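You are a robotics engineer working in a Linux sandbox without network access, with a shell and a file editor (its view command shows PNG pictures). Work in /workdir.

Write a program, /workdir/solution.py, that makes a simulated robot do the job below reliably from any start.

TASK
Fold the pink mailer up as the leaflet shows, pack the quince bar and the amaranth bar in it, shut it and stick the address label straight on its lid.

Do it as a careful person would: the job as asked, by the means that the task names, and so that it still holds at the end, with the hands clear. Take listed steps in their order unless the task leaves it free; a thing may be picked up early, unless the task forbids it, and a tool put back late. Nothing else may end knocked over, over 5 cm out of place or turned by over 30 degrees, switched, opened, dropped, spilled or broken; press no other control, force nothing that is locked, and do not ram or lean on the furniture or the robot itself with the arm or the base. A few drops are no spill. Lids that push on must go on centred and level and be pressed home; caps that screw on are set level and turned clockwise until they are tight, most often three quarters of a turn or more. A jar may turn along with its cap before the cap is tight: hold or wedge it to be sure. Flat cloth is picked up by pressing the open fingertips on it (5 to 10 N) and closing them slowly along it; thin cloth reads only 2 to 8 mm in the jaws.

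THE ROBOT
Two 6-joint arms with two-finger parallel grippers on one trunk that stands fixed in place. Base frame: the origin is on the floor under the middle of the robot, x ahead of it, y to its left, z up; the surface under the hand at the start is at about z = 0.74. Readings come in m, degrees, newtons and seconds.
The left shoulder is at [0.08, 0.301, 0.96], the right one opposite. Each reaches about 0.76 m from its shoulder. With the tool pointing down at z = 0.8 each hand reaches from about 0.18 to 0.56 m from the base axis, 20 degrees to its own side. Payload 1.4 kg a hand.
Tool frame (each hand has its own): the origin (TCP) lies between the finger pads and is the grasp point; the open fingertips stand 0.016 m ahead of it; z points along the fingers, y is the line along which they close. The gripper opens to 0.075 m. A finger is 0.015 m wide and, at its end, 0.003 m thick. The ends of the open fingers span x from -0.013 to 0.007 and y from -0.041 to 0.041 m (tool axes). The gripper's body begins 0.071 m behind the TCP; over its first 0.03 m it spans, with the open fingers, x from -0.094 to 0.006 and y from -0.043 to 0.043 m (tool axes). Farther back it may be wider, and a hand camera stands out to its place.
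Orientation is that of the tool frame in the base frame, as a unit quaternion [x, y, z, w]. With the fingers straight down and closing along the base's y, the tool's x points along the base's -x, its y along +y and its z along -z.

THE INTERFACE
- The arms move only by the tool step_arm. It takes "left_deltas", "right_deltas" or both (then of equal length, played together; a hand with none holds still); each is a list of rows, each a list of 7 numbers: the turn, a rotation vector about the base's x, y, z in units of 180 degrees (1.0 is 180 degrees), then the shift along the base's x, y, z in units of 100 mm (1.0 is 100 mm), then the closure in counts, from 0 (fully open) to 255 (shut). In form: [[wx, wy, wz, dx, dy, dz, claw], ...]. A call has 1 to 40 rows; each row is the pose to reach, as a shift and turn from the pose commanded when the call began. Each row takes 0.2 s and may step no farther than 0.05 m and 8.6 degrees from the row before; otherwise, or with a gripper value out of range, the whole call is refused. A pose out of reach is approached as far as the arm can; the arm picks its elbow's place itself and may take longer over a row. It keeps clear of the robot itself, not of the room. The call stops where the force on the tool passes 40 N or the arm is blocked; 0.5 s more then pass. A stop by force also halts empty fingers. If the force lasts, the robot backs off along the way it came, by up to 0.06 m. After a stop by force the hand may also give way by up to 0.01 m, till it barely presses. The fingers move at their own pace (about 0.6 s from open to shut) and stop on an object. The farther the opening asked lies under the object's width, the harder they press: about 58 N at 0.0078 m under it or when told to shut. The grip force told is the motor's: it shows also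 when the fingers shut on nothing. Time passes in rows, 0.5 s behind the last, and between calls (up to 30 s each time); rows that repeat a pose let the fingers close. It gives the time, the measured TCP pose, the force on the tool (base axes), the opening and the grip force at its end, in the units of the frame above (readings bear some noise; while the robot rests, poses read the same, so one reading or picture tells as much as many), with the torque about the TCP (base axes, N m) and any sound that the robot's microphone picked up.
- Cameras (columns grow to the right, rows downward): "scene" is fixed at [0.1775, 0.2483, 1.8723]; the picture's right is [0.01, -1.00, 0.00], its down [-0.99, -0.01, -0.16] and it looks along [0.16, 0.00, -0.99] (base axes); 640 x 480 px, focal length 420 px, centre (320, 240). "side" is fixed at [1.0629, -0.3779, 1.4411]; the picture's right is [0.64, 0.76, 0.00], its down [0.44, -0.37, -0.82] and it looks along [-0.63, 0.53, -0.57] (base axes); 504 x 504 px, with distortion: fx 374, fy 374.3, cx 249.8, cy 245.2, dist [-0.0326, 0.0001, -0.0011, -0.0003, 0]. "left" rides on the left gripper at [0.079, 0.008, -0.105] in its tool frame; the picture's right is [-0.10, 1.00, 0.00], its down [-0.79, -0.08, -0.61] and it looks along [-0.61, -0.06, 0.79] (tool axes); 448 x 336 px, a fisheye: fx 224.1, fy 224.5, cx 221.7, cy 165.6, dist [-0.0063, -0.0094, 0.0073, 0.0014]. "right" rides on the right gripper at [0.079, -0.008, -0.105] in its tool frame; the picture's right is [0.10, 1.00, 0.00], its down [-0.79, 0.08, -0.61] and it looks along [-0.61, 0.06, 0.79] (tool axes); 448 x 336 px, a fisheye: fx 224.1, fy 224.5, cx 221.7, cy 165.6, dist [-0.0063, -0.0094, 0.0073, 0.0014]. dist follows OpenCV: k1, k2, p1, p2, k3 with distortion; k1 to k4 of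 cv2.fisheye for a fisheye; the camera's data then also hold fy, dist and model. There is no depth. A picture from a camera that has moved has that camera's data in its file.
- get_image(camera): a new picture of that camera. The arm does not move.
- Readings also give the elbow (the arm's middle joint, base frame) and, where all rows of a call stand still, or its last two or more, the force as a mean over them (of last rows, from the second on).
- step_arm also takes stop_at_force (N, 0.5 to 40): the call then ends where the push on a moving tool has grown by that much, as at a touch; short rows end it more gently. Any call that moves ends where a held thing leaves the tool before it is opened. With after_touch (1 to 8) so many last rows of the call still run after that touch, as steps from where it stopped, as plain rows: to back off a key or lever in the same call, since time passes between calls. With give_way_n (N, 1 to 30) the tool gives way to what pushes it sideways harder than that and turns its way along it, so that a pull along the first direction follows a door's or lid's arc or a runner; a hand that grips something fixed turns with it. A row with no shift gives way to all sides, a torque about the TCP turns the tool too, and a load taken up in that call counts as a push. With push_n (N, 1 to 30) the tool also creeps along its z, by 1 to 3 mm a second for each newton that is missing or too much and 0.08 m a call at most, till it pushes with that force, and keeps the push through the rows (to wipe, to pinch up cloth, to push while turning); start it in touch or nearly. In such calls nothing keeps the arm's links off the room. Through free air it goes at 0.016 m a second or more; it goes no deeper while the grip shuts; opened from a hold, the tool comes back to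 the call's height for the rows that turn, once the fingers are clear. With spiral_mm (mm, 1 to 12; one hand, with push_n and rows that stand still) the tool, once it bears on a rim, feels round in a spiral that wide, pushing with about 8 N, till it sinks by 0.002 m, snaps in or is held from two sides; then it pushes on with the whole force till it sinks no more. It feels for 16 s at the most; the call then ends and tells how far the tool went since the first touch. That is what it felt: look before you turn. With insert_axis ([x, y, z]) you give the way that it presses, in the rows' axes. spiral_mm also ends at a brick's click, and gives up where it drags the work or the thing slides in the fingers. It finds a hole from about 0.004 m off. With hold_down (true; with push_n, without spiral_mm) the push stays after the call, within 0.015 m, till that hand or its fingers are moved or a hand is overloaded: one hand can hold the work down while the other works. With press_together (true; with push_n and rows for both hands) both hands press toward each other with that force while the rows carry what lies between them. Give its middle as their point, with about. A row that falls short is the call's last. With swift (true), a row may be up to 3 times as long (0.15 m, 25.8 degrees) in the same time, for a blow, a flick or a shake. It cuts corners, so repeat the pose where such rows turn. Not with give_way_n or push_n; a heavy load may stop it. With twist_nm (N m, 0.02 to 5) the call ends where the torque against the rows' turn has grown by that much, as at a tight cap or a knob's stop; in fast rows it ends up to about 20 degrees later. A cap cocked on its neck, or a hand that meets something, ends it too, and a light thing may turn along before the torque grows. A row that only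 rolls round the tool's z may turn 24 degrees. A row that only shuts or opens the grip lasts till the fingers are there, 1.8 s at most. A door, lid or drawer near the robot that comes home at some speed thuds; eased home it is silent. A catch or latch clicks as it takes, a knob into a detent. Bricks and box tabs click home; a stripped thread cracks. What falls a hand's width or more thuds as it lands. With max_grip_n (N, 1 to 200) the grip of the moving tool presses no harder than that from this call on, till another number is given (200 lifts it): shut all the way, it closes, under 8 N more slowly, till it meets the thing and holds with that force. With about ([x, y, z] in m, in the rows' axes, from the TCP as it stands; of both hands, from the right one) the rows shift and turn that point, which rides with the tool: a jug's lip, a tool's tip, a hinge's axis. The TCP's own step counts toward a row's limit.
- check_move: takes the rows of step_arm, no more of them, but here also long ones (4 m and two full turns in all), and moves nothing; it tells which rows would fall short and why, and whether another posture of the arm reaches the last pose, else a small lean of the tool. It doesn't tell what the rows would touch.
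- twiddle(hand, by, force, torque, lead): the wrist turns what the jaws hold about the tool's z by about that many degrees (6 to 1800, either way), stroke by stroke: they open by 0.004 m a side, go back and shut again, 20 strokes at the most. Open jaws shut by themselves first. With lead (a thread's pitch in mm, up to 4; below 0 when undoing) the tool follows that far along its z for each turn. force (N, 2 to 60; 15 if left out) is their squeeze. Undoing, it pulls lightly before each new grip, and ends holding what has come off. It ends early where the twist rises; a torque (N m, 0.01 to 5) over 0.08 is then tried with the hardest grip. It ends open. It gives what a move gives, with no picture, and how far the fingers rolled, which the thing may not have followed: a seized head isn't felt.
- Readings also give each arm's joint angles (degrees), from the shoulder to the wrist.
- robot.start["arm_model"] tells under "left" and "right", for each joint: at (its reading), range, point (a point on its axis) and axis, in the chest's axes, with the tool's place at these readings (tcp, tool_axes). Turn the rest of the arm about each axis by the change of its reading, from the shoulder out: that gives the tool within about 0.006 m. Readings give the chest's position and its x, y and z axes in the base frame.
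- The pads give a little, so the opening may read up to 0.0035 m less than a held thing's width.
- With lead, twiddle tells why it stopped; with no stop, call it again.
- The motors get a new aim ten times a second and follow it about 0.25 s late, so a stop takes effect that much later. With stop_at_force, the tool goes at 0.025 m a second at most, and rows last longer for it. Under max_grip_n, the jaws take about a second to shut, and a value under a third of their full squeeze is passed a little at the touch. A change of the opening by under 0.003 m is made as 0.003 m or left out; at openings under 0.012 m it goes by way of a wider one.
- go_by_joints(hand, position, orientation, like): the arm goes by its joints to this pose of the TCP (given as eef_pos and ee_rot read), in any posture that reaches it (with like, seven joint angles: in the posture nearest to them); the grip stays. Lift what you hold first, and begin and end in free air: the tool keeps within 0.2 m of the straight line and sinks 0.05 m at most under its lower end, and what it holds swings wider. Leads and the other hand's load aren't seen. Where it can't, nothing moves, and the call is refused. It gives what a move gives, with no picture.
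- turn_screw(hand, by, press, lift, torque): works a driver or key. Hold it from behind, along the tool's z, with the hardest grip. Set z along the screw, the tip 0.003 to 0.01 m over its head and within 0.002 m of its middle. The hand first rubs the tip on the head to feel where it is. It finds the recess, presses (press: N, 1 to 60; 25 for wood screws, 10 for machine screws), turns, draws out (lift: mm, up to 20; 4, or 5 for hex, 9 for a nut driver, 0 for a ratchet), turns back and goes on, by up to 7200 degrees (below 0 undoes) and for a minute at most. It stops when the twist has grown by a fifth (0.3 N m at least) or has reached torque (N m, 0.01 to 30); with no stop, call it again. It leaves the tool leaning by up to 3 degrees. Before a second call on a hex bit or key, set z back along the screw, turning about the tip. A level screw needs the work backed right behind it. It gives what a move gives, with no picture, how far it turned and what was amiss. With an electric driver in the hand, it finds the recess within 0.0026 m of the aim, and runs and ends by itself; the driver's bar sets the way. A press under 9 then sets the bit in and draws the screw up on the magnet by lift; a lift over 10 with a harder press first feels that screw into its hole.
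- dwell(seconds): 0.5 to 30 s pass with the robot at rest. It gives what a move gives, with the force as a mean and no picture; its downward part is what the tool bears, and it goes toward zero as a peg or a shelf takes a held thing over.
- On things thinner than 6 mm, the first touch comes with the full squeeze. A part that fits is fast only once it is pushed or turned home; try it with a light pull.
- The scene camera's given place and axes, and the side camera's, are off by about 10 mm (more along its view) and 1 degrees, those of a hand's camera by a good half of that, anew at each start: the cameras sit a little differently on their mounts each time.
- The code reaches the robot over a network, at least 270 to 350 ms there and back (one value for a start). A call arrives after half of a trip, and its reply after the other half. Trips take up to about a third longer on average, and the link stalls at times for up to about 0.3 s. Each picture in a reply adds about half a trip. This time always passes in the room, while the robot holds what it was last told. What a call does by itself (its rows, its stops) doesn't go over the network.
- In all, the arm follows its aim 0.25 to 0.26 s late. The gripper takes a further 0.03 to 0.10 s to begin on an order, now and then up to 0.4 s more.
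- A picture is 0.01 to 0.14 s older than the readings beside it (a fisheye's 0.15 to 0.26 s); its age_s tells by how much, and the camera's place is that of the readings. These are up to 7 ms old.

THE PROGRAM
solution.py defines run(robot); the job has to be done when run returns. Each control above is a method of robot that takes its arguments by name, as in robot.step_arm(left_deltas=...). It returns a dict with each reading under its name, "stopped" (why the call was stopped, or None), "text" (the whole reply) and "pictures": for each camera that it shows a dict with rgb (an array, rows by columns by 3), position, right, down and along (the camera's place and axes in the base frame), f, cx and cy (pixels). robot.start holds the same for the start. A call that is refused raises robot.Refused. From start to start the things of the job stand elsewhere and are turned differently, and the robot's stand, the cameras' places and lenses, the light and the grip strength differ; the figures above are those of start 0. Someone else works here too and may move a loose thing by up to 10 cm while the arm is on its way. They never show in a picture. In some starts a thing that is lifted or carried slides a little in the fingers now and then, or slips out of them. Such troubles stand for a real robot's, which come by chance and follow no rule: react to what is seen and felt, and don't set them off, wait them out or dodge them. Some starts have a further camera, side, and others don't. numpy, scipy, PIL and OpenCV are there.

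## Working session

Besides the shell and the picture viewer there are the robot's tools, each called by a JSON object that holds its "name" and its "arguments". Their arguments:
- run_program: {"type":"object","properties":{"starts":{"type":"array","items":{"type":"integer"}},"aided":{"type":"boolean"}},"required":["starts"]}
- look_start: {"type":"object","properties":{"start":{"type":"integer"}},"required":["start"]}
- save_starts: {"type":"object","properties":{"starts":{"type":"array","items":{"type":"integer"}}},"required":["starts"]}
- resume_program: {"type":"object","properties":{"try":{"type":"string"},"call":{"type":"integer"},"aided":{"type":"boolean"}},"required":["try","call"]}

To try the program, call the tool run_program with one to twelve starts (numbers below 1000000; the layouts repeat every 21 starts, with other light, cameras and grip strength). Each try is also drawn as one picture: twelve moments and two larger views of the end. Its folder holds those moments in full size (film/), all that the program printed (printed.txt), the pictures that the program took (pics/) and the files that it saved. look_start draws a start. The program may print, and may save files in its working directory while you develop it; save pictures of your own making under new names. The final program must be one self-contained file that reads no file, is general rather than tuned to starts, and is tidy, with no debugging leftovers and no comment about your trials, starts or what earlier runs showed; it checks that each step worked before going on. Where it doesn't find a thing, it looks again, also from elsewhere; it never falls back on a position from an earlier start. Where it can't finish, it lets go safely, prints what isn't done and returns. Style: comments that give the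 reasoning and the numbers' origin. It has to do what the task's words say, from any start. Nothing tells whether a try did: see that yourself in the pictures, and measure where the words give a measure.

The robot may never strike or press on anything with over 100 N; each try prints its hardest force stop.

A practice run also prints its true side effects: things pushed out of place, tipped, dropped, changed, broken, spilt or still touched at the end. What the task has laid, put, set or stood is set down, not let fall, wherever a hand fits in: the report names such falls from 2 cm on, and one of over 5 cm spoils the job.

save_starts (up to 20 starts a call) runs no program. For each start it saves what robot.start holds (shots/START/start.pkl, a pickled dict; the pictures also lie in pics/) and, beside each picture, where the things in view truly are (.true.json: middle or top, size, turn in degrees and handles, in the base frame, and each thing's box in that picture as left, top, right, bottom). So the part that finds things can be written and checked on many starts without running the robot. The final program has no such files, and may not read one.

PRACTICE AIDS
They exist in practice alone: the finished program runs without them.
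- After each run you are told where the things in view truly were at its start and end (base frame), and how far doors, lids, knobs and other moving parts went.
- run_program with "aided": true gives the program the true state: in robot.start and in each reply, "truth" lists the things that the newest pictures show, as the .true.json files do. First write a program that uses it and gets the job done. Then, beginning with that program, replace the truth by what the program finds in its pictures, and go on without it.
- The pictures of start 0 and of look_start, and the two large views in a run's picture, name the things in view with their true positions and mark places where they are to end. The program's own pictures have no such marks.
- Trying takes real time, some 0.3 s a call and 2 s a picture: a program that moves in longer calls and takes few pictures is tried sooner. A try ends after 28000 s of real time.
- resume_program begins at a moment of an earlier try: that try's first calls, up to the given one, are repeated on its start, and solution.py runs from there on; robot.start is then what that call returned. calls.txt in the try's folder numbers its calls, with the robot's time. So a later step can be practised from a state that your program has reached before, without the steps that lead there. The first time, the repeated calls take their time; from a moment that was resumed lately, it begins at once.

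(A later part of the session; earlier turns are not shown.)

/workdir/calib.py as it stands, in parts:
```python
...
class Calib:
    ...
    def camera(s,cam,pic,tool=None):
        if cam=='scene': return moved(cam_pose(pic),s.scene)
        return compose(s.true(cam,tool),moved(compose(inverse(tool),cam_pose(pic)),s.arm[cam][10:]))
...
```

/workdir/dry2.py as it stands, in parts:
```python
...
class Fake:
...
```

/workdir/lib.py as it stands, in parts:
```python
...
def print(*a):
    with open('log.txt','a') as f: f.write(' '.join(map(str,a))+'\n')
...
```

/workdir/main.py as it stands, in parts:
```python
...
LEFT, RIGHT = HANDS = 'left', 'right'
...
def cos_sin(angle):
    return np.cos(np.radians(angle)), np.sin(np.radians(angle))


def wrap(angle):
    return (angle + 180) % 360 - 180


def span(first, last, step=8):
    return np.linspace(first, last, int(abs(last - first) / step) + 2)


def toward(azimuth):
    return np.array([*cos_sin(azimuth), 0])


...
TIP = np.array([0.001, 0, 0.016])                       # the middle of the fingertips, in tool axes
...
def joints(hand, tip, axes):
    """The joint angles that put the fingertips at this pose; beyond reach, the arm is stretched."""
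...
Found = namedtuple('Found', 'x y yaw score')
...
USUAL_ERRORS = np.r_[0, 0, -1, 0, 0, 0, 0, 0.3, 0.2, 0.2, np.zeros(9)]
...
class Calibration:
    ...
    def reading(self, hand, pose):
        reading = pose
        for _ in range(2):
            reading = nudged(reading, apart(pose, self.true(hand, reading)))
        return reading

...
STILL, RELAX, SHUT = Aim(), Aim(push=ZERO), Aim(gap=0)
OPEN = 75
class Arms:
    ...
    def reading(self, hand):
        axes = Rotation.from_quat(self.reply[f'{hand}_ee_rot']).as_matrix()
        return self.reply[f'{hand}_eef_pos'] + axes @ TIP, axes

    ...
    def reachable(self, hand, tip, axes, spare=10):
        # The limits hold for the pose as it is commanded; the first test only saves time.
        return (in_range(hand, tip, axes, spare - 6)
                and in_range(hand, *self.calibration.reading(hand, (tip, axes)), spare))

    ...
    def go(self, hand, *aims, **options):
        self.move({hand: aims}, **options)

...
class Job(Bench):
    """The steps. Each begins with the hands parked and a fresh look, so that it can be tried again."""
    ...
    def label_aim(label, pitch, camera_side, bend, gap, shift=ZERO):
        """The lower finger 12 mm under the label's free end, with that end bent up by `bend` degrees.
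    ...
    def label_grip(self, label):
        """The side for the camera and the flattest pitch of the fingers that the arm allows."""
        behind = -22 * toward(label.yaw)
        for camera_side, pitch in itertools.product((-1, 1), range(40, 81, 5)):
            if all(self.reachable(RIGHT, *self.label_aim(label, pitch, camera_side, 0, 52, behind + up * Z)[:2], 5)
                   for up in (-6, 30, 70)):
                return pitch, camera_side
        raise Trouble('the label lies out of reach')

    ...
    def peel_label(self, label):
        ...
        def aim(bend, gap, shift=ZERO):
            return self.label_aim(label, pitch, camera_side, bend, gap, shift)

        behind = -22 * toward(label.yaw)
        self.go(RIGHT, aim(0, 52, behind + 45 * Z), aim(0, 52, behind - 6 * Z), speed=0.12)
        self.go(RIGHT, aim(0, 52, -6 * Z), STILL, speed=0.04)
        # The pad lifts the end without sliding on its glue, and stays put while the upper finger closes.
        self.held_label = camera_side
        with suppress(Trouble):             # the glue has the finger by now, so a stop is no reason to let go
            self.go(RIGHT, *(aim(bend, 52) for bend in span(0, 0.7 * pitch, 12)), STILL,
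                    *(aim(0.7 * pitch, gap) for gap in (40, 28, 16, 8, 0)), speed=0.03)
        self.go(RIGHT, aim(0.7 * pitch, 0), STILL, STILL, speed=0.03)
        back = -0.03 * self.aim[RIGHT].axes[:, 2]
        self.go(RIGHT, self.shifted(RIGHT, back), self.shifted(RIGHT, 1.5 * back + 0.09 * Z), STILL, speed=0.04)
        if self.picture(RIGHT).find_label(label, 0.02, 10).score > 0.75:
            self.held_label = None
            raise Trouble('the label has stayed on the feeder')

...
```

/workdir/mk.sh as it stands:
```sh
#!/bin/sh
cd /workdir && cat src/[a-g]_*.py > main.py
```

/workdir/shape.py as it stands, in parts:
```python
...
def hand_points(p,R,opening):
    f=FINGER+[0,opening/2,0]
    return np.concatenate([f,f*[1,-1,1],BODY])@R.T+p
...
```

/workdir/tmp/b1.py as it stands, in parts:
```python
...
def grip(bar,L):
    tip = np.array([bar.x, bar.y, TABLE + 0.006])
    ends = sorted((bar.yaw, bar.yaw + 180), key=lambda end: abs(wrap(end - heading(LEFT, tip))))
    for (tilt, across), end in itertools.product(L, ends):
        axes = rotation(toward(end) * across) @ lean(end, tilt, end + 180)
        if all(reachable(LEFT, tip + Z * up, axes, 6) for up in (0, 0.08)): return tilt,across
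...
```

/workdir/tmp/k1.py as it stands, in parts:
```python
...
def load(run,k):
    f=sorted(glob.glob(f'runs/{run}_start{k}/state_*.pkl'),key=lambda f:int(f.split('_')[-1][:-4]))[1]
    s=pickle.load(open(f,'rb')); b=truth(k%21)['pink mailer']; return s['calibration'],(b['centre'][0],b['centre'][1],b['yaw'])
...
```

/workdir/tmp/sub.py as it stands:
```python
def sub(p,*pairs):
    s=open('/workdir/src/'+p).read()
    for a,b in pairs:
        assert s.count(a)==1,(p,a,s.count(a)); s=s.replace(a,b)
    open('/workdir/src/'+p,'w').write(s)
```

```bash
cd /workdir; cut -c1-150 runs/106_start15/dev.log; ls runs/106_start15 runs/106_start15/film; cat src/d_arms.py
```

```text
== stick the label on (call 391)
392 1135s look:890<stick_label scene box=(403,69,-81) quince=(400,69,753,-81) amaranth=(400,67,772,-81) label=(321,-318,815,-84)
   look {'x': 397, 'y': 71, 'yaw': -81} true (403, 69, -81) {}
393 1135s search:871<find_label scene 
   found the label [314.0, -313.0, 7.0, 96.0]
394 1143s peel_label:1759<stick_label R[330,-178,125]w52f2 RFE=89 RT=94 RO=90 RI=85 RW=89 RBE=90 front=89 tuck=88 lid=91 back=91
395 1143s peel_label:1760<stick_label right 
396 1146s peel_label:1772<stick_label R[370,-180,71]w52f10 STOP stopped in row 5 (right hand): the force on the tool passed its limit at 42 N (the rea
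   TROUBLE stopped in row 5 (right hand): the force on the tool passed its limit at 42 N (the readings are from after the stop); the commanded pose is
   BACK OFF
397 1148s back_off:970 L[-501,-113,210]w12f1 R[370,-180,70]w64f3 
398 1149s back_off:979 L[-501,-113,210]w12f0 
399 1151s back_off:979 R[369,-189,148]w64f3 
400 1157s park:784<back_off R[577,-293,208]w64f5 
401 1158s settle:790<back_off 
402 1159s settle:790<back_off 
403 1159s look:890<stick_label scene 
   look {'x': 397, 'y': 71, 'yaw': -81} true (403, 69, -81) {}
404 1159s search:871<find_label scene 
   found the label [315.0, -313.0, 7.0, 96.0]
405 1167s peel_label:1759<stick_label R[330,-177,125]w52f4 
406 1167s peel_label:1760<stick_label right 
407 1170s peel_label:1772<stick_label R[368,-181,72]w52f1 STOP stopped in row 5 (right hand): the force on the tool passed its limit at 40 N (the read
   TROUBLE stopped in row 5 (right hand): the force on the tool passed its limit at 40 N (the readings are from after the stop); the commanded pose is
   BACK OFF
408 1172s back_off:970 L[-501,-112,210]w24f1 R[368,-181,72]w64f1 
409 1173s back_off:979 L[-501,-112,210]w24f1 
410 1175s back_off:979 R[366,-190,150]w64f3 
411 1181s park:784<back_off R[577,-293,210]w64f5 
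412 1182s settle:790<back_off 
413 1183s settle:790<back_off 
414 1183s look:890<stick_label scene 
   look {'x': 397, 'y': 71, 'yaw': -80} true (403, 69, -81) {}
415 1183s search:871<find_label scene 
   found the label [314.0, -313.0, 7.0, 96.0]
416 1191s peel_label:1759<stick_label R[329,-178,126]w52f2 
417 1191s peel_label:1760<stick_label right 
418 1194s peel_label:1772<stick_label R[369,-181,72]w52f3 STOP stopped in row 5 (right hand): the force on the tool passed its limit at 40 N (the read
   TROUBLE stopped in row 5 (right hand): the force on the tool passed its limit at 40 N (the readings are from after the stop); the commanded pose is
   BACK OFF
419 1195s back_off:970 L[-501,-111,210]w36f1 R[369,-181,71]w64f1 
420 1196s back_off:979 L[-501,-111,210]w36f1 
421 1199s back_off:979 R[368,-191,150]w64f2 
422 1205s park:784<back_off R[577,-295,209]w64f5 
423 1206s settle:790<back_off 
424 1207s settle:790<back_off 
runs/106_start15:
calls.txt
dev.log
film
film.png
pics
printed.txt
solution.py
state_391.pkl

runs/106_start15/film:
00_0s.png
01_44s.png
02_101s.png
03_159s.png
04_231s.png
05_376s.png
06_523s.png
07_810s.png
08_953s.png
09_1116s.png
10_1160s.png
11_1207s.png
# ------------------------------------------------------------------------------------- calibration

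# An arm's errors: six joint offsets (degrees), the sag of joints 2 to 5 (degrees per N m), the shift of
# its shoulder (mm) and, last, the nudge of its camera on the mount. The doubts follow the stated few
# degrees and millimetres.
USUAL_ERRORS = np.r_[0, 0, -1, 0, 0, 0, 0, 0.3, 0.2, 0.2, np.zeros(9)]
ARM_DOUBT = np.r_[0.7, 0.9, 1.6, 2, 1.5, 2.8, 0.05, 0.08, 0.3, 0.3, 9, 5, 6, 6, 6, 7, 0.6, 0.6, 0.6]
SCENE_DOUBT = np.array([12, 12, 18, 1, 1, 1])
OPEN_TIPS = block((6,), (-39, 39))          # the open fingers' corners on the camera's side
View = namedtuple('View', 'camera picture stand on_blank weight')


def error_basis(hand, pose):
    """How each joint offset, each sag and the shoulder's shift nudge the fingertips at this pose."""
    lines, points, (tip, axes) = links(hand, joints(hand, *pose))
    jacobian = np.vstack([np.cross(lines, tip - points).T * np.radians(1000), lines.T])
    # Rough masses (kg) and centres of the links beyond each joint; the fitted sags take up the scale.
    masses = [(1.47, (points[1] + points[2]) / 2), (0.98, (points[2] + points[3]) / 2),
              (0.47, (points[3] + points[4]) / 2), (0.4, points[4] + 0.02 * axes[:, 2]),
              (0.7, points[4] + 0.085 * axes[:, 2])]
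    torques = [lines[k] @ sum(np.cross(centre - points[k], -9.81 * mass * Z) for mass, centre in masses[k - 1:])
               for k in range(1, 5)]
    return np.hstack([jacobian, jacobian[:, 1:5] * torques, np.eye(6, 3)])


class Calibration:
    """The errors of both arms and all three cameras, fitted to pictures of the flat blank."""

    def __init__(self):
        self.errors = {LEFT: USUAL_ERRORS, RIGHT: USUAL_ERRORS, 'scene': np.zeros(6)}
        self.views = []
        self.stands = []                    # the places (mm, mm, degrees) where the blank was viewed

    def true(self, hand, reading):
        return nudged(reading, error_basis(hand, reading) @ self.errors[hand][:-6])

    def reading(self, hand, pose):
        reading = pose
        for _ in range(2):
            reading = nudged(reading, apart(pose, self.true(hand, reading)))
        return reading

    @staticmethod
    def camera_pose(picture, errors):
        if picture.basis is None:
            return nudged(picture.told, errors)
        return compose(nudged(picture.reading, picture.basis @ errors[:-6]), nudged(picture.mount, errors[-6:]))

    def view(self, camera, picture, state):
        """Where this picture was taken from, as seen from the blank; None if it doesn't show that."""
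        found = picture.find_mailer(state, 0.15, 15)
        state = dict(zip(PLACE, found))
        fit = fit_camera(picture, state) if found.score > 0.15 else None
        if fit is None:
            return None
        pose, covariance = fit
        if camera in HANDS:                 # friction in the joints leaves this much unexplained
            covariance = covariance + np.diag([1.2, 1.2, 1.2, 0.18, 0.18, 0.18]) ** 2
        return View(camera, picture, len(self.stands), compose(inverse(box_pose(state)), pose),
                    np.linalg.cholesky(np.linalg.inv(covariance)).T)

    def add(self, views, state):
        """Fits all errors anew, with these views of the blank at one more stand; gives its place."""
        self.views += views
        self.stands.append([state['x'] * 1000, state['y'] * 1000, state['yaw']])
        # The fingertips in the hand's own pictures tie its camera to the point that does the work.
        tips = {}
        for hand in HANDS:
            pictures = [view.picture for view in self.views if view.camera == hand]
            tips[hand] = pictures[0], find_fingertips(pictures, pictures[0].project(OPEN_TIPS, pictures[0].mount))

        def unpack(x):
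            *errors, stands = np.split(x, np.cumsum([len(errors) for errors in self.errors.values()]))
            return dict(zip(self.errors, errors)), stands.reshape(-1, 3)

        def residuals(x):
            errors, stands = unpack(x)
            blanks = [standing(x / 1000, y / 1000, yaw) for x, y, yaw in stands]
            parts = [view.weight @ apart(self.camera_pose(view.picture, errors[view.camera]),
                                         compose(blanks[view.stand], view.on_blank)) for view in self.views]
            for hand, (picture, pixels) in tips.items():
                parts += [(picture.project(OPEN_TIPS, nudged(picture.mount, errors[hand][-6:])) - pixels).ravel(),
                          (errors[hand] - USUAL_ERRORS) / ARM_DOUBT]
            return np.concatenate(parts + [errors['scene'] / SCENE_DOUBT])

        x = np.concatenate([*self.errors.values(), *self.stands])
        self.errors, stands = unpack(least_squares(residuals, x, 2.5, 4)[0])
        self.stands = list(stands)
        return dict(zip(PLACE, stands[-1] / (1000, 1000, 1)))


# ------------------------------------------------------------------------------------------ motion

# A waypoint: the fingertips' true place, the tool's axes, the jaws' gap (mm) and the force (N) that
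# the fingertips are to exert there. What is left out stays as it was.
Aim = namedtuple('Aim', 'tip axes gap push', defaults=(None,) * 4)
STILL, RELAX, SHUT = Aim(), Aim(push=ZERO), Aim(gap=0)
OPEN = 75


class Arms:
    """Moves the fingertips to true places, with a force where one is asked for."""

    def __init__(self, robot):
        self.robot = robot
        self.reply = robot.start
        self.calibration = Calibration()
        self.heard = ''
        self.sent, self.aim = {}, {}
        for hand in HANDS:
            self.take_up(hand, min(self.width(hand), OPEN))

    def width(self, hand):
        return self.reply[f'{hand}_width'] * 1000

    def reading(self, hand):
        axes = Rotation.from_quat(self.reply[f'{hand}_ee_rot']).as_matrix()
        return self.reply[f'{hand}_eef_pos'] + axes @ TIP, axes

    def tip(self, hand):
        return self.calibration.true(hand, self.reading(hand))[0]

    def take_up(self, hand, gap):
        """Goes on from where the hand is: after a stop, the robot's command is its measured pose."""
        self.sent[hand] = self.reading(hand)
        self.aim[hand] = Aim(*self.calibration.true(hand, self.sent[hand]), gap, ZERO)

    def picture(self, camera):
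        picture = Picture(self.robot.get_image(camera=camera)['pictures'][camera])
        if camera in HANDS:
            picture.reading = self.reading(camera)
            picture.basis = error_basis(camera, picture.reading)
            picture.mount = compose(inverse(picture.reading), picture.told)
        picture.pose = self.calibration.camera_pose(picture, self.calibration.errors[camera])
        return picture

    def wait(self, seconds):
        self.reply = self.robot.dwell(seconds=seconds)

    def reachable(self, hand, tip, axes, spare=10):
        # The limits hold for the pose as it is commanded; the first test only saves time.
        return (in_range(hand, tip, axes, spare - 6)
                and in_range(hand, *self.calibration.reading(hand, (tip, axes)), spare))

    def leaning(self, hand, tip, axes, spare=8):
        """These axes with no more lean than the arm needs at that place; None if no lean will do."""
        return next((axes for axes in leans(hand, tip, axes, 36) if self.reachable(hand, tip, axes, spare)), None)

    def command(self, hand, aim):
        """The pose to command: the joints are springs, so a force is asked for by aiming beyond."""
        tip, axes = self.calibration.reading(hand, aim[:2])
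        if aim.push.any():
            angles = joints(hand, tip, axes)
            lines, points, _ = links(hand, angles)
            tip, axes = links(hand, angles + np.degrees(np.cross(lines, tip - points) @ aim.push / STIFFNESS))[2]
        # At the end of the arm's reach, a few degrees of lean do less harm than falling short.
        return tip, next((axes for axes in leans(hand, tip, axes, 12) if in_range(hand, tip, axes, 1)), axes)

    def rows(self, hand, aims, speed):
        """Cuts the way through these waypoints into rows of 0.2 s; gives them and the last waypoint."""
        def between(a, b, count):
            turn = rotation_vector(b[1] @ a[1].T)
            return [(a[0] + (b[0] - a[0]) * t, rotation(turn * t) @ a[1], t) for t in np.arange(1, count + 1) / count]

        def tcp(pose):
            return pose[0] - pose[1] @ TIP, pose[1]

        last, sent, rows = self.aim[hand], tcp(self.sent[hand]), []
        for aim in aims:
            aim = Aim(*(old if new is None else new for old, new in zip(last, aim)))
            shift, turn = np.linalg.norm(apart(aim, last).reshape(2, 3), axis=1)
            count = max(shift / (speed * 200), turn / 8, abs(aim.gap - last.gap) / 18.8,
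                        np.linalg.norm(aim.push - last.push) / 3, 1)
            for tip, axes, t in between(last, aim, int(np.ceil(count - 1e-6))):
                pose = tcp(self.command(hand, Aim(tip, axes, push=last.push + (aim.push - last.push) * t)))
                claw = round(255 * (1 - np.clip(last.gap + (aim.gap - last.gap) * t, 0, OPEN) / OPEN))
                # A row may step 50 mm and 8.6 degrees at the most.
                pieces = int((np.linalg.norm(apart(pose, sent).reshape(2, 3), axis=1) / (49, 8.5)).max()) + 1
                rows += [(place, axes, claw) for place, axes, _ in between(sent, pose, pieces)]
                sent = pose
            last = aim
        return rows, last

    def move(self, paths, speed=0.1, **options):
        """Moves each hand in `paths` through its waypoints; the one with the shorter way waits at its end."""
        plans = {hand: self.rows(hand, aims, speed) for hand, aims in paths.items()}
        count = max(len(rows) for rows, _ in plans.values())
        for first in range(0, count, 40):
            deltas, ends = {}, {}
            for hand, (rows, _) in plans.items():
                rows = (rows + rows[-1:] * count)[first:min(first + 40, count)]
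                tip, axes = self.sent[hand]
                deltas[f'{hand}_deltas'] = [
                    [*(rotation_vector(row[1] @ axes.T) / 180).tolist(),
                     *((row[0] - tip + axes @ TIP) * 10).tolist(), int(row[2])] for row in rows]
                ends[hand] = rows[-1][0] + rows[-1][1] @ TIP, rows[-1][1]
            try:
                self.reply = self.robot.step_arm(**deltas, **options)
            except self.robot.Refused as refusal:
                for hand in paths:
                    self.aim[hand] = Aim(*self.calibration.true(hand, self.sent[hand]), self.aim[hand].gap, ZERO)
                raise Trouble(f'a move was refused: {refusal}')
            self.heard += str(self.reply.get('heard', ''))
            self.sent.update(ends)
            if self.reply['stopped'] or 'out of reach' in self.reply['text']:
                for hand in HANDS if self.reply['stopped'] else paths:
                    self.take_up(hand, self.width(hand) if hand in paths else self.aim[hand].gap)
                raise Trouble(self.reply['stopped'] or 'a pose was out of reach')
        self.aim.update({hand: last for hand, (_, last) in plans.items()})

    def go(self, hand, *aims, **options):
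        self.move({hand: aims}, **options)

    def shifted(self, hand, by, **changes):
        return Aim(self.aim[hand].tip + by, **changes)

    def raised(self, hand, aim, by):
        """An aim shifted by this vector, where the wrist may need more lean."""
        axes = self.leaning(hand, aim.tip + by, aim.axes, 5)
        return Aim(aim.tip + by, aim.axes if axes is None else axes, aim.gap)

    def swing(self, hand, aim):
        """Waypoints to an aim along which all joints turn evenly, never under the straight line."""
        start = self.aim[hand]
        first, last = joints(hand, *start[:2]), joints(hand, *aim[:2])
        count = int((np.linalg.norm(apart(aim, start).reshape(2, 3), axis=1) / (35, 6.5)).max()) + 1
        way = []
        for t in np.arange(1, count) / count:
            tip, axes = links(hand, first + (last - first) * t)[2]
            tip[2] = max(tip[2], start.tip[2] + (aim.tip[2] - start.tip[2]) * t)
            way.append(Aim(tip, axes, aim.gap))
        return way + [aim]

    def park(self, *hands):
        """Swings the hands out to their sides, where they hide nothing from the scene camera."""
        paths = {}
        for hand in hands or HANDS:
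            out = -60 * SIGN[hand]
            tip = shoulder(hand) + 0.285 * toward(out) - 0.01 * Z
            if np.linalg.norm(self.aim[hand].tip - tip) > 0.005:
                paths[hand] = self.swing(hand, Aim(tip, lean(out, 5, out + 180)))
        if paths:
            self.move(paths, speed=0.24)

    def settle(self, hand):
        """After a row that fell short, the robot's command is not known; going by joints sets it anew."""
        tip, axes = self.sent[hand]
        try:
            self.reply = self.robot.go_by_joints(hand=hand, position=(tip - axes @ TIP).tolist(),
                                                 orientation=Rotation.from_matrix(axes).as_quat().tolist())
        except self.robot.Refused as refusal:
            raise Trouble(f'a move was refused: {refusal}')
```

```bash
cd /workdir; sed -n '393,398p' runs/106_start15/calls.txt | cut -c1-400; cat src/a_geometry.py | sed -n 75,183p
```

```text
393 1136.3 s get_image
394 1143.3 s step_arm
395 1143.7 s get_image
396 1146.2 s step_arm
397 1147.9 s step_arm
398 1149.0 s step_arm
    return pose[0] + by[:3] / 1000, rotation(by[3:6]) @ pose[1]


def apart(a, b):
    """The nudge that takes pose b to pose a."""
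    return np.r_[(a[0] - b[0]) * 1000, rotation_vector(a[1] @ b[1].T)]


def standing(x, y, yaw, z=TABLE):
    return np.array([x, y, z]), rotation(Z * yaw)


def block(xs, ys, zs=(0,)):
    """All points with these coordinates (mm), in metres."""
    return np.array(list(itertools.product(xs, ys, zs))) / 1000


def least_squares(residuals, x, scale, rounds):
    """Gauss-Newton in which residuals beyond `scale` count less and less; gives x and its information."""
    for _ in range(rounds):
        r = residuals(x)
        jacobian = np.column_stack([(residuals(x + 1e-3 * e) - r) / 1e-3 for e in np.eye(len(x))])
        step = np.zeros(len(x))
        for _ in range(4):
            weight = 1 / np.hypot(1, (r + jacobian @ step) / scale)
            information = jacobian.T @ (jacobian * weight[:, None])
            step = -np.linalg.solve(information, jacobian.T @ (weight * r))
        x = x + step
    return x, information


# ----------------------------------------------------------------------------------------- the arm

# Offsets and axes of the six joints from the shoulder out, and their ranges, after arm_model.
CHAIN = (((0, 0, 0), Z), ((0.02, 0, 0), Y), ((0, 0, 0.264), Y),
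         ((0.245, 0, 0.06), Y), ((0.074, 0, 0), Z), ((0, 0, 0), X))
RANGES = np.array([(-140, 140), (-88, 118), (2, 175), (-88, 88), (-88, 88), (-118, 118)])
STIFFNESS = np.array([220, 260, 170, 14, 16, 11])       # N m per radian: how far the joints give
TIP = np.array([0.001, 0, 0.016])                       # the middle of the fingertips, in tool axes
TO_TIP = np.array([0.1823, 0, -0.045])                  # the same point, from the wrist's centre
# Points over the gripper's body, its camera and the wrist, from the fingertips in tool axes.
BULK = np.concatenate([block((-95, -45, 5), (-47, 0, 47), (-138, -87)),
                       block((61, 103), (-26, 26), (-151, -111)),
                       block((-80, -45, -10), (-35, 0, 35), (-216, -180, -150))])


def shoulder(hand):
    return np.array([0.06, -0.3 * SIGN[hand], 0.96])


def heading(hand, point):
    x, y = point[:2] - shoulder(hand)[:2]
    return np.degrees(np.arctan2(y, x))


def joints(hand, tip, axes):
    """The joint angles that put the fingertips at this pose; beyond reach, the arm is stretched."""
    along = axes[:, 2]
    wrist = tip - TO_TIP[0] * along + TO_TIP[2] * axes[:, 0] - shoulder(hand)
    yaw = np.arctan2(wrist[1], wrist[0])
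    out = toward(np.degrees(yaw))
    across = np.array([-out[1], out[0], 0])
    pitch = (np.arctan2(-along[2], along @ out) + np.pi / 2) % (2 * np.pi) - np.pi / 2
    link = np.cos(pitch) * out - np.sin(pitch) * Z
    bend = wrist - 0.074 * link - 0.02 * out
    upper, fore, distance = 0.264, np.hypot(0.245, 0.06), np.linalg.norm(bend)
    inner = np.arccos(np.clip((upper ** 2 + fore ** 2 - distance ** 2) / (2 * upper * fore), -1, 1))
    lift = np.pi / 2 - np.arctan2(bend[2], bend @ out) - np.arctan2(fore * np.sin(inner),
                                                                    upper - fore * np.cos(inner))
    elbow = np.pi - inner + np.arctan2(0.06, 0.245)
    unrolled = -np.sin(pitch) * out - np.cos(pitch) * Z
    roll = np.arctan2(-axes[:, 1] @ unrolled, axes[:, 0] @ unrolled)
    return np.degrees([yaw, lift, elbow, pitch - lift - elbow + np.pi / 2,
                       np.arcsin(np.clip(along @ across, -1, 1)), roll])


def links(hand, angles):
    """The joints' axes, a point on each, and the pose of the fingertips."""
    place, axes, lines, points = shoulder(hand), np.eye(3), [], []
    for (offset, axis), angle in zip(CHAIN, angles - np.array([0, 0, 90, 0, 0, 0])):
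        place = place + axes @ offset
        lines.append(axes @ axis)
        points.append(place)
        axes = axes @ rotation(axis * angle)
    return np.array(lines), np.array(points), (place + axes @ TO_TIP, axes @ np.column_stack([-Z, Y, X]))


def in_range(hand, tip, axes, spare):
    """Whether the pose leaves `spare` degrees at each joint and keeps off the robot's chest."""
    angles = joints(hand, tip, axes)
    bulk = BULK @ axes.T + tip
    # With the elbow nearly straight (14 degrees) or folded, the joints' friction reads as a great force,
    # which stops the arm; so it needs more to spare. The chest's keep-out ends at x = 0.172 and z = 0.925.
    elbow = min((angles[2] - 17) / 4, (175 - angles[2]) / 2.5)
    return (min((angles - RANGES[:, 0]).min(), (RANGES[:, 1] - angles).min(), elbow) > spare
            and not np.any((bulk[:, 0] < 0.178) & (bulk[:, 2] < 0.935)))


def leans(hand, tip, axes, farthest):
    """These axes as they are, and then leaning ever more out from the shoulder, or in toward it."""
    line = toward(heading(hand, tip) - 90)
    return (rotation(line * tilt) @ axes for tilt in sorted(np.arange(-8, 19) * farthest / 18, key=abs))


def lowest(axes, gap=0):
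    """How far the lowest corner of the fingers' ends lies under the middle of the fingertips."""
    return -(block((-6, 6), (-3 - gap / 2, 3 + gap / 2)) @ axes[2]).min()
```

View /workdir/runs/106_start15/film/10_1160s.png

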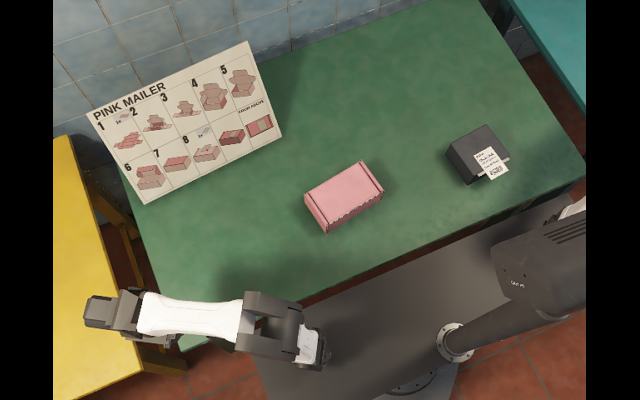

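```bash
cd /workdir; python - <<'E'
import pickle,numpy as np
import main as M
from main import *
import shape as S
st=pickle.load(open('runs/106_start15/state_391.pkl','rb'))
j=Job.__new__(Job); j.__dict__.update(st)
np.set_printoptions(precision=0,suppress=True,linewidth=200)
lab=Found(.314,-.313,7,1)
print(j.label_grip(lab))
for side in (-1,1):
  for pitch in range(55,91,5):
    out=[]
    for up in (-6,30,70):
        a=j.label_aim(lab,pitch,side,0,52,-22*toward(7)+up*Z)
        r=j.calibration.reading(RIGHT,a[:2]); 
        P=S.hand_points(r[0]-r[1]@TIP,r[1],.052); lo=P[P[:,2]<.925]
        out+= [joints(RIGHT,*r), round(lo[:,0].min()*1000), j.reachable(RIGHT,*a[:2],5)]
    print(side,pitch,*out)
E
```

```text
(75, -1)
-1 55 [  8. -39. 176.   4.  -1. -89.] 155 False [  8. -48. 169.  20.  -1. -89.] 169 False [  8. -52. 160.  33.  -1. -89.] 209 True
-1 60 [  8. -32. 172.   6.  -1. -89.] 163 False [  8. -41. 165.  22.  -1. -89.] 186 False [  8. -45. 157.  34.  -1. -89.] 217 True
-1 65 [  8. -26. 168.  10.  -1. -89.] 172 False [  8. -34. 161.  24.  -1. -89.] 192 True [  8. -39. 153.  37.  -1. -89.] 220 True
-1 70 [  8. -21. 163.  14.  -1. -89.] 181 False [  8. -28. 157.  27.  -1. -89.] 200 True [  8. -33. 149.  39.  -1. -89.] 223 True
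-1 75 [  8. -15. 159.  18.  -1. -89.] 190 True [  8. -22. 153.  30.  -1. -89.] 205 True [  8. -27. 146.  42.  -1. -89.] 230 True
-1 80 [  8. -10. 155.  22.  -1. -89.] 201 True [  8. -17. 149.  34.  -1. -89.] 210 True [  8. -21. 142.  45.  -1. -89.] 233 True
-1 85 [  8.  -5. 150.  26.  -1. -90.] 211 True [  8. -11. 145.  37.  -1. -90.] 216 True [  8. -16. 138.  49.  -1. -90.] 235 True
-1 90 [  8.   0. 146.  31.  -1. -90.] 221 True [  8.  -6. 141.  41.  -1. -90.] 222 True [  8. -10. 135.  52.  -1. -90.] 238 True
1 55 [-32. -22. 170.   0.  21.  56.] 160 False [-32. -32. 164.  16.  21.  56.] 179 False [-32. -38. 156.  30.  21.  56.] 208 True
1 60 [-29. -19. 166.   5.  17.  57.] 174 False [-29. -28. 160.  19.  17.  57.] 192 True [-29. -33. 152.  32.  17.  57.] 217 True
1 65 [-26. -16. 162.   9.  13.  59.] 182 True [-26. -24. 156.  23.  13.  59.] 203 True [-26. -29. 149.  35.  13.  59.] 224 True
1 70 [-23. -12. 158.  13.   9.  61.] 192 True [-23. -20. 153.  26.   9.  61.] 208 True [-23. -25. 145.  38.   9.  61.] 228 True
1 75 [-21.  -9. 154.  18.   6.  62.] 201 True [-21. -15. 149.  30.   6.  62.] 213 True [-21. -20. 142.  41.   6.  62.] 231 True
1 80 [-19.  -5. 150.  22.   4.  64.] 213 True [-19. -11. 145.  33.   4.  64.] 219 True [-19. -16. 138.  45.   4.  64.] 237 True
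1 85 [-17.  -0. 146.  26.   1.  66.] 222 True [-17.  -6. 141.  37.   1.  66.] 225 True [-17. -11. 135.  48.   1.  66.] 240 True
1 90 [-15.   4. 142.  31.  -1.  67.] 229 True [-15.  -2. 137.  41.  -1.  67.] 230 True [-15.  -6. 131.  51.  -1.  67.] 242 True
```

```bash
cd /workdir; cat > tmp/lb.py <<'E'
import sys; sys.path.insert(0,'/workdir')
import numpy as np, dry2 as D
from main import *
j=D.Dry(D.Fake()); j.calibration.errors={h:USUAL_ERRORS for h in HANDS}
for k,(c,yaw) in enumerate(D.LAB):
    out=[]
    for dx in (0,-.008):
      lab=Found(c[0]+dx,c[1],yaw,1); o=[]
      for side in (-1,1):
        for pitch in range(40,81,5):
            beh=-22*toward(yaw)
            A=[j.label_aim(lab,pitch,side,0,72,beh+up*Z) for up in (-6,30,70)]+[j.label_aim(lab,pitch,side,.7*pitch,0)]
            A.append(A[-1]._replace(tip=A[-1].tip-.03*A[-1].axes[:,2]))
            if all(j.reachable(RIGHT,*a[:2],5) for a in A):
                o.append((side,pitch,int(max(joints(RIGHT,*a[:2])[2] for a in A)))); break
      out.append(o)
    print(k,np.round(c[:2],2),round(wrap(yaw)),*out)
E
sed -i 's|(175 - angles\[2\]) / 2.5)|(175 - angles[2]) / 1.5)|' src/a_geometry.py; ./mk.sh; python tmp/lb.py
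```

```text
0 [ 0.41 -0.25] 1 [(-1, 40, 166), (1, 45, 167)] [(-1, 45, 163), (1, 50, 163)]
1 [ 0.47 -0.41] 32 [(1, 40, 113)] [(1, 40, 114)]
2 [ 0.46 -0.3 ] -33 [(-1, 40, 135)] [(-1, 40, 137)]
3 [ 0.4  -0.39] 4 [(-1, 45, 167), (1, 40, 159)] [(-1, 50, 163), (1, 45, 156)]
4 [ 0.48 -0.34] 27 [(1, 40, 132)] [(1, 40, 133)]
5 [ 0.4  -0.39] -15 [(-1, 45, 165), (1, 45, 165)] [(-1, 45, 167), (1, 45, 167)]
6 [ 0.43 -0.38] 23 [(1, 40, 137)] [(1, 40, 138)]
7 [ 0.38 -0.41] 0 [(-1, 50, 165), (1, 45, 157)] [(-1, 50, 166), (1, 45, 158)]
8 [ 0.39 -0.36] 11 [(-1, 50, 165), (1, 45, 155)] [(-1, 50, 166), (1, 45, 157)]
9 [ 0.38 -0.34] -6 [(-1, 50, 165), (1, 50, 164)] [(-1, 50, 167), (1, 50, 166)]
10 [ 0.31 -0.32] -15 [(-1, 65, 158), (1, 75, 155)] [(-1, 65, 160), (1, 75, 157)]
11 [ 0.46 -0.37] -14 [(-1, 40, 158), (1, 40, 161)] [(-1, 40, 160), (1, 40, 163)]
12 [ 0.32 -0.26] 0 [(-1, 60, 161), (1, 60, 167)] [(-1, 65, 159), (1, 65, 163)]
13 [ 0.42 -0.44] -10 [(-1, 40, 166), (1, 40, 158)] [(-1, 45, 163), (1, 40, 159)]
14 [ 0.37 -0.31] 0 [(-1, 50, 167), (1, 50, 166)] [(-1, 55, 163), (1, 50, 167)]
15 [ 0.32 -0.32] 6 [(-1, 65, 163), (1, 60, 162)] [(-1, 70, 160), (1, 65, 159)]
16 [ 0.53 -0.43] -12 [(-1, 40, 142), (1, 40, 139)] [(-1, 40, 144), (1, 40, 141)]
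17 [ 0.46 -0.4 ] 10 [(-1, 75, 121), (1, 40, 142)] [(-1, 75, 123), (1, 40, 143)]
18 [ 0.39 -0.4 ] -36 [(-1, 40, 159), (1, 50, 163)] [(-1, 45, 157), (1, 50, 164)]
19 [ 0.42 -0.31] -27 [(-1, 40, 151), (1, 75, 134)] [(-1, 40, 153), (1, 75, 136)]
20 [ 0.47 -0.39] -31 [(-1, 40, 146), (1, 40, 158)] [(-1, 40, 148), (1, 40, 160)]
```

```bash
cd /workdir; sed -i 's|(175 - angles\[2\]) / 1.5)|(175 - angles[2]) / 2.4)|' src/a_geometry.py; cd tmp; python - <<'E'
from sub import sub
sub('g_finish.py',("""        \"\"\"The side for the camera and the flattest pitch of the fingers that the arm allows.\"\"\"
        behind = -22 * toward(label.yaw)
        for camera_side, pitch in itertools.product((-1, 1), range(40, 81, 5)):
            if all(self.reachable(RIGHT, *self.label_aim(label, pitch, camera_side, 0, 52, behind + up * Z)[:2], 5)
                   for up in (-6, 30, 70)):
                return pitch, camera_side
""","""        \"\"\"The flattest pitch of the fingers that the arm allows, and the side for the camera.

        Over 75 degrees, the upper finger would land on the feeder. The camera is better on the right,
        where the box need not be turned for it.
        \"\"\"
        behind = -22 * toward(label.yaw)
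        for pitch, side in sorted(itertools.product(range(40, 76, 5), (-1, 1)), key=lambda grip: grip[0] + 7 * grip[1]):
            aims = [self.label_aim(label, pitch, side, 0, OPEN, behind + up * Z) for up in (-4, 30, 70)]
            aims.append(self.label_aim(label, pitch, side, 0.7 * pitch, 0))
            if all(self.reachable(RIGHT, *aim[:2], 5) for aim in aims):
                return pitch, side
"""),
("""        behind = -22 * toward(label.yaw)
        self.go(RIGHT, aim(0, 52, behind + 45 * Z), aim(0, 52, behind - 6 * Z), speed=0.12)
        self.go(RIGHT, aim(0, 52, -6 * Z), STILL, speed=0.04)
""","""        # The lower fingertip passes 14 mm under the feeder's top.
        behind, under = -22 * toward(label.yaw), (12 * cos_sin(pitch)[1] - 14) * Z
        self.go(RIGHT, aim(0, OPEN, behind + 45 * Z), aim(0, OPEN, behind + under), speed=0.12)
        self.go(RIGHT, aim(0, OPEN, under), STILL, speed=0.04)
"""),
("""*(aim(bend, 52) for bend in span(0, 0.7 * pitch, 12)), STILL,
                    *(aim(0.7 * pitch, gap) for gap in (40, 28, 16, 8, 0))""","""*(aim(bend, OPEN) for bend in span(0, 0.7 * pitch, 12)), STILL,
                    *(aim(0.7 * pitch, gap) for gap in (16, 8, 0))"""))
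E
cd ..; ./mk.sh; cat > tmp/lb.py <<'E'
import sys; sys.path.insert(0,'/workdir')
import numpy as np, dry2 as D
from main import *
j=D.Dry(D.Fake()); j.calibration.errors={h:USUAL_ERRORS for h in HANDS}
for k,(c,yaw) in enumerate(D.LAB):
    print(k,np.round(c[:2],2),round(wrap(yaw)),*[j.label_grip(Found(c[0]+dx,c[1],yaw,1)) for dx in (0.008,0,-.008,-.02)])
E
python tmp/lb.py
```

```text
0 [ 0.41 -0.25] 1 (40, -1) (45, -1) (45, -1) (50, -1)
1 [ 0.47 -0.41] 32 (40, 1) (40, 1) (40, 1) (40, 1)
2 [ 0.46 -0.3 ] -33 (40, -1) (40, -1) (40, -1) (40, -1)
3 [ 0.4  -0.39] 4 (50, -1) (50, -1) (50, -1) (55, -1)
4 [ 0.48 -0.34] 27 (40, 1) (40, 1) (40, 1) (40, 1)
5 [ 0.4  -0.39] -15 (45, -1) (50, -1) (50, -1) (50, -1)
6 [ 0.43 -0.38] 23 (40, 1) (40, 1) (40, 1) (40, 1)
7 [ 0.38 -0.41] 0 (50, -1) (55, -1) (55, -1) (60, -1)
8 [ 0.39 -0.36] 11 (50, -1) (55, -1) (55, -1) (45, 1)
9 [ 0.38 -0.34] -6 (55, -1) (55, -1) (55, -1) (60, -1)
10 [ 0.31 -0.32] -15 (60, -1) (60, -1) (65, -1) (70, -1)
11 [ 0.46 -0.37] -14 (40, -1) (40, -1) (40, -1) (40, -1)
12 [ 0.32 -0.26] 0 (60, -1) (60, -1) (65, -1) (70, -1)
13 [ 0.42 -0.44] -10 (40, -1) (45, -1) (45, -1) (45, -1)
14 [ 0.37 -0.31] 0 (55, -1) (55, -1) (60, -1) (60, -1)
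15 [ 0.32 -0.32] 6 (65, -1) (65, -1) (70, -1) (75, -1)
16 [ 0.53 -0.43] -12 (40, -1) (40, -1) (40, -1) (40, -1)
17 [ 0.46 -0.4 ] 10 (40, -1) (40, -1) (40, -1) (40, -1)
18 [ 0.39 -0.4 ] -36 (40, -1) (40, -1) (40, -1) (40, -1)
19 [ 0.42 -0.31] -27 (40, -1) (40, -1) (40, -1) (40, -1)
20 [ 0.47 -0.39] -31 (40, -1) (40, -1) (40, -1) (40, -1)
```

{"name": "resume_program", "arguments": {"try": "101_start15", "call": 391, "aided": true}}

```text
start 15: the program ran to its end; ended at 1221 s after 34 calls; force stops 0; side effects: none; picture: runs/107_start15/film.png
truly, at the start (base frame, m): pink mailer middle [0.438, -0.042, 0.741], turned 15.0 degrees; quince bar middle [0.458, 0.38, 0.75], turned -76.0 degrees; pink mailer inside top [0.437, -0.038, 0.743], turned 15.0 degrees; amaranth bar middle [0.332, 0.301, 0.749], turned -16.0 degrees; address label middle [0.321, -0.318, 0.815], turned -84.0 degrees; pink mailer left outer wall middle [0.32, -0.074, 0.741], turned to -0.0 degrees (shut 90.0, open 0.0); pink mailer left wall top middle [0.284, -0.084, 0.741], turned to -0.0 degrees (shut 90.0, open 0.0); pink mailer left front ear middle [0.356, -0.152, 0.741], turned to -0.0 degrees (shut 90.0, open 0.0); pink mailer left inner wall middle [0.249, -0.094, 0.741], turned to -0.0 degrees (shut 90.0, open 0.0); pink mailer left back ear middle [0.312, 0.01, 0.741], turned to 0.0 degrees (shut 90.0, open 0.0); pink mailer left lid wing middle [0.295, 0.094, 0.741], turned to 0.0 degrees (shut 90.0, open 0.0); pink mailer front wall middle [0.46, -0.124, 0.741], turned to 0.0 degrees (shut 90.0, open 0.0); pink mailer tuck flap middle [0.371, 0.199, 0.741], turned to -0.0 degrees (shut 90.0, open 0.0); pink mailer lid middle [0.393, 0.121, 0.741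], turned to -0.0 degrees (shut 90.0, open 0.0); pink mailer back wall middle [0.415, 0.041, 0.741], turned to -0.0 degrees (shut 90.0, open 0.0); label feeder middle [0.364, -0.314, 0.777], turned -84.0 degrees
truly, at the end (base frame, m): address label middle [0.4, 0.049, 0.809], turned -81.0 degrees; label feeder middle [0.364, -0.314, 0.777], turned -84.0 degrees
truly, parts that move: pink mailer left outer wall turns from 90 (shut) to 0 (open) degrees: -0 at the start, -0 to 89.6 on the way, 89.6 at the end; pink mailer left wall top turns from 90 (shut) to 0 (open) degrees: -0 at the start, -0 to 91.4 on the way, 91.3 at the end; pink mailer left front ear turns from 90 (shut) to 0 (open) degrees: -0 at the start, -0 to -0 on the way, -0 at the end; pink mailer left inner wall turns from 90 (shut) to 0 (open) degrees: -0 at the start, -0 to 88.1 on the way, 88.1 at the end; pink mailer left back ear turns from 90 (shut) to 0 (open) degrees: 0 at the start, 0 to 0 on the way, 0 at the end; pink mailer left lid wing turns from 90 (shut) to 0 (open) degrees: 0 at the start, 0 to 91.5 on the way, 91.5 at the end; pink mailer front wall turns from 90 (shut) to 0 (open) degrees: 0 at the start, 0 to 89.3 on the way, 89.3 at the end; pink mailer tuck flap turns from 90 (shut) to 0 (open) degrees: -0 at the start, -0 to 88.5 on the way, 88.1 at the end
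The mailer is folded, packed, shut and labelled.
```

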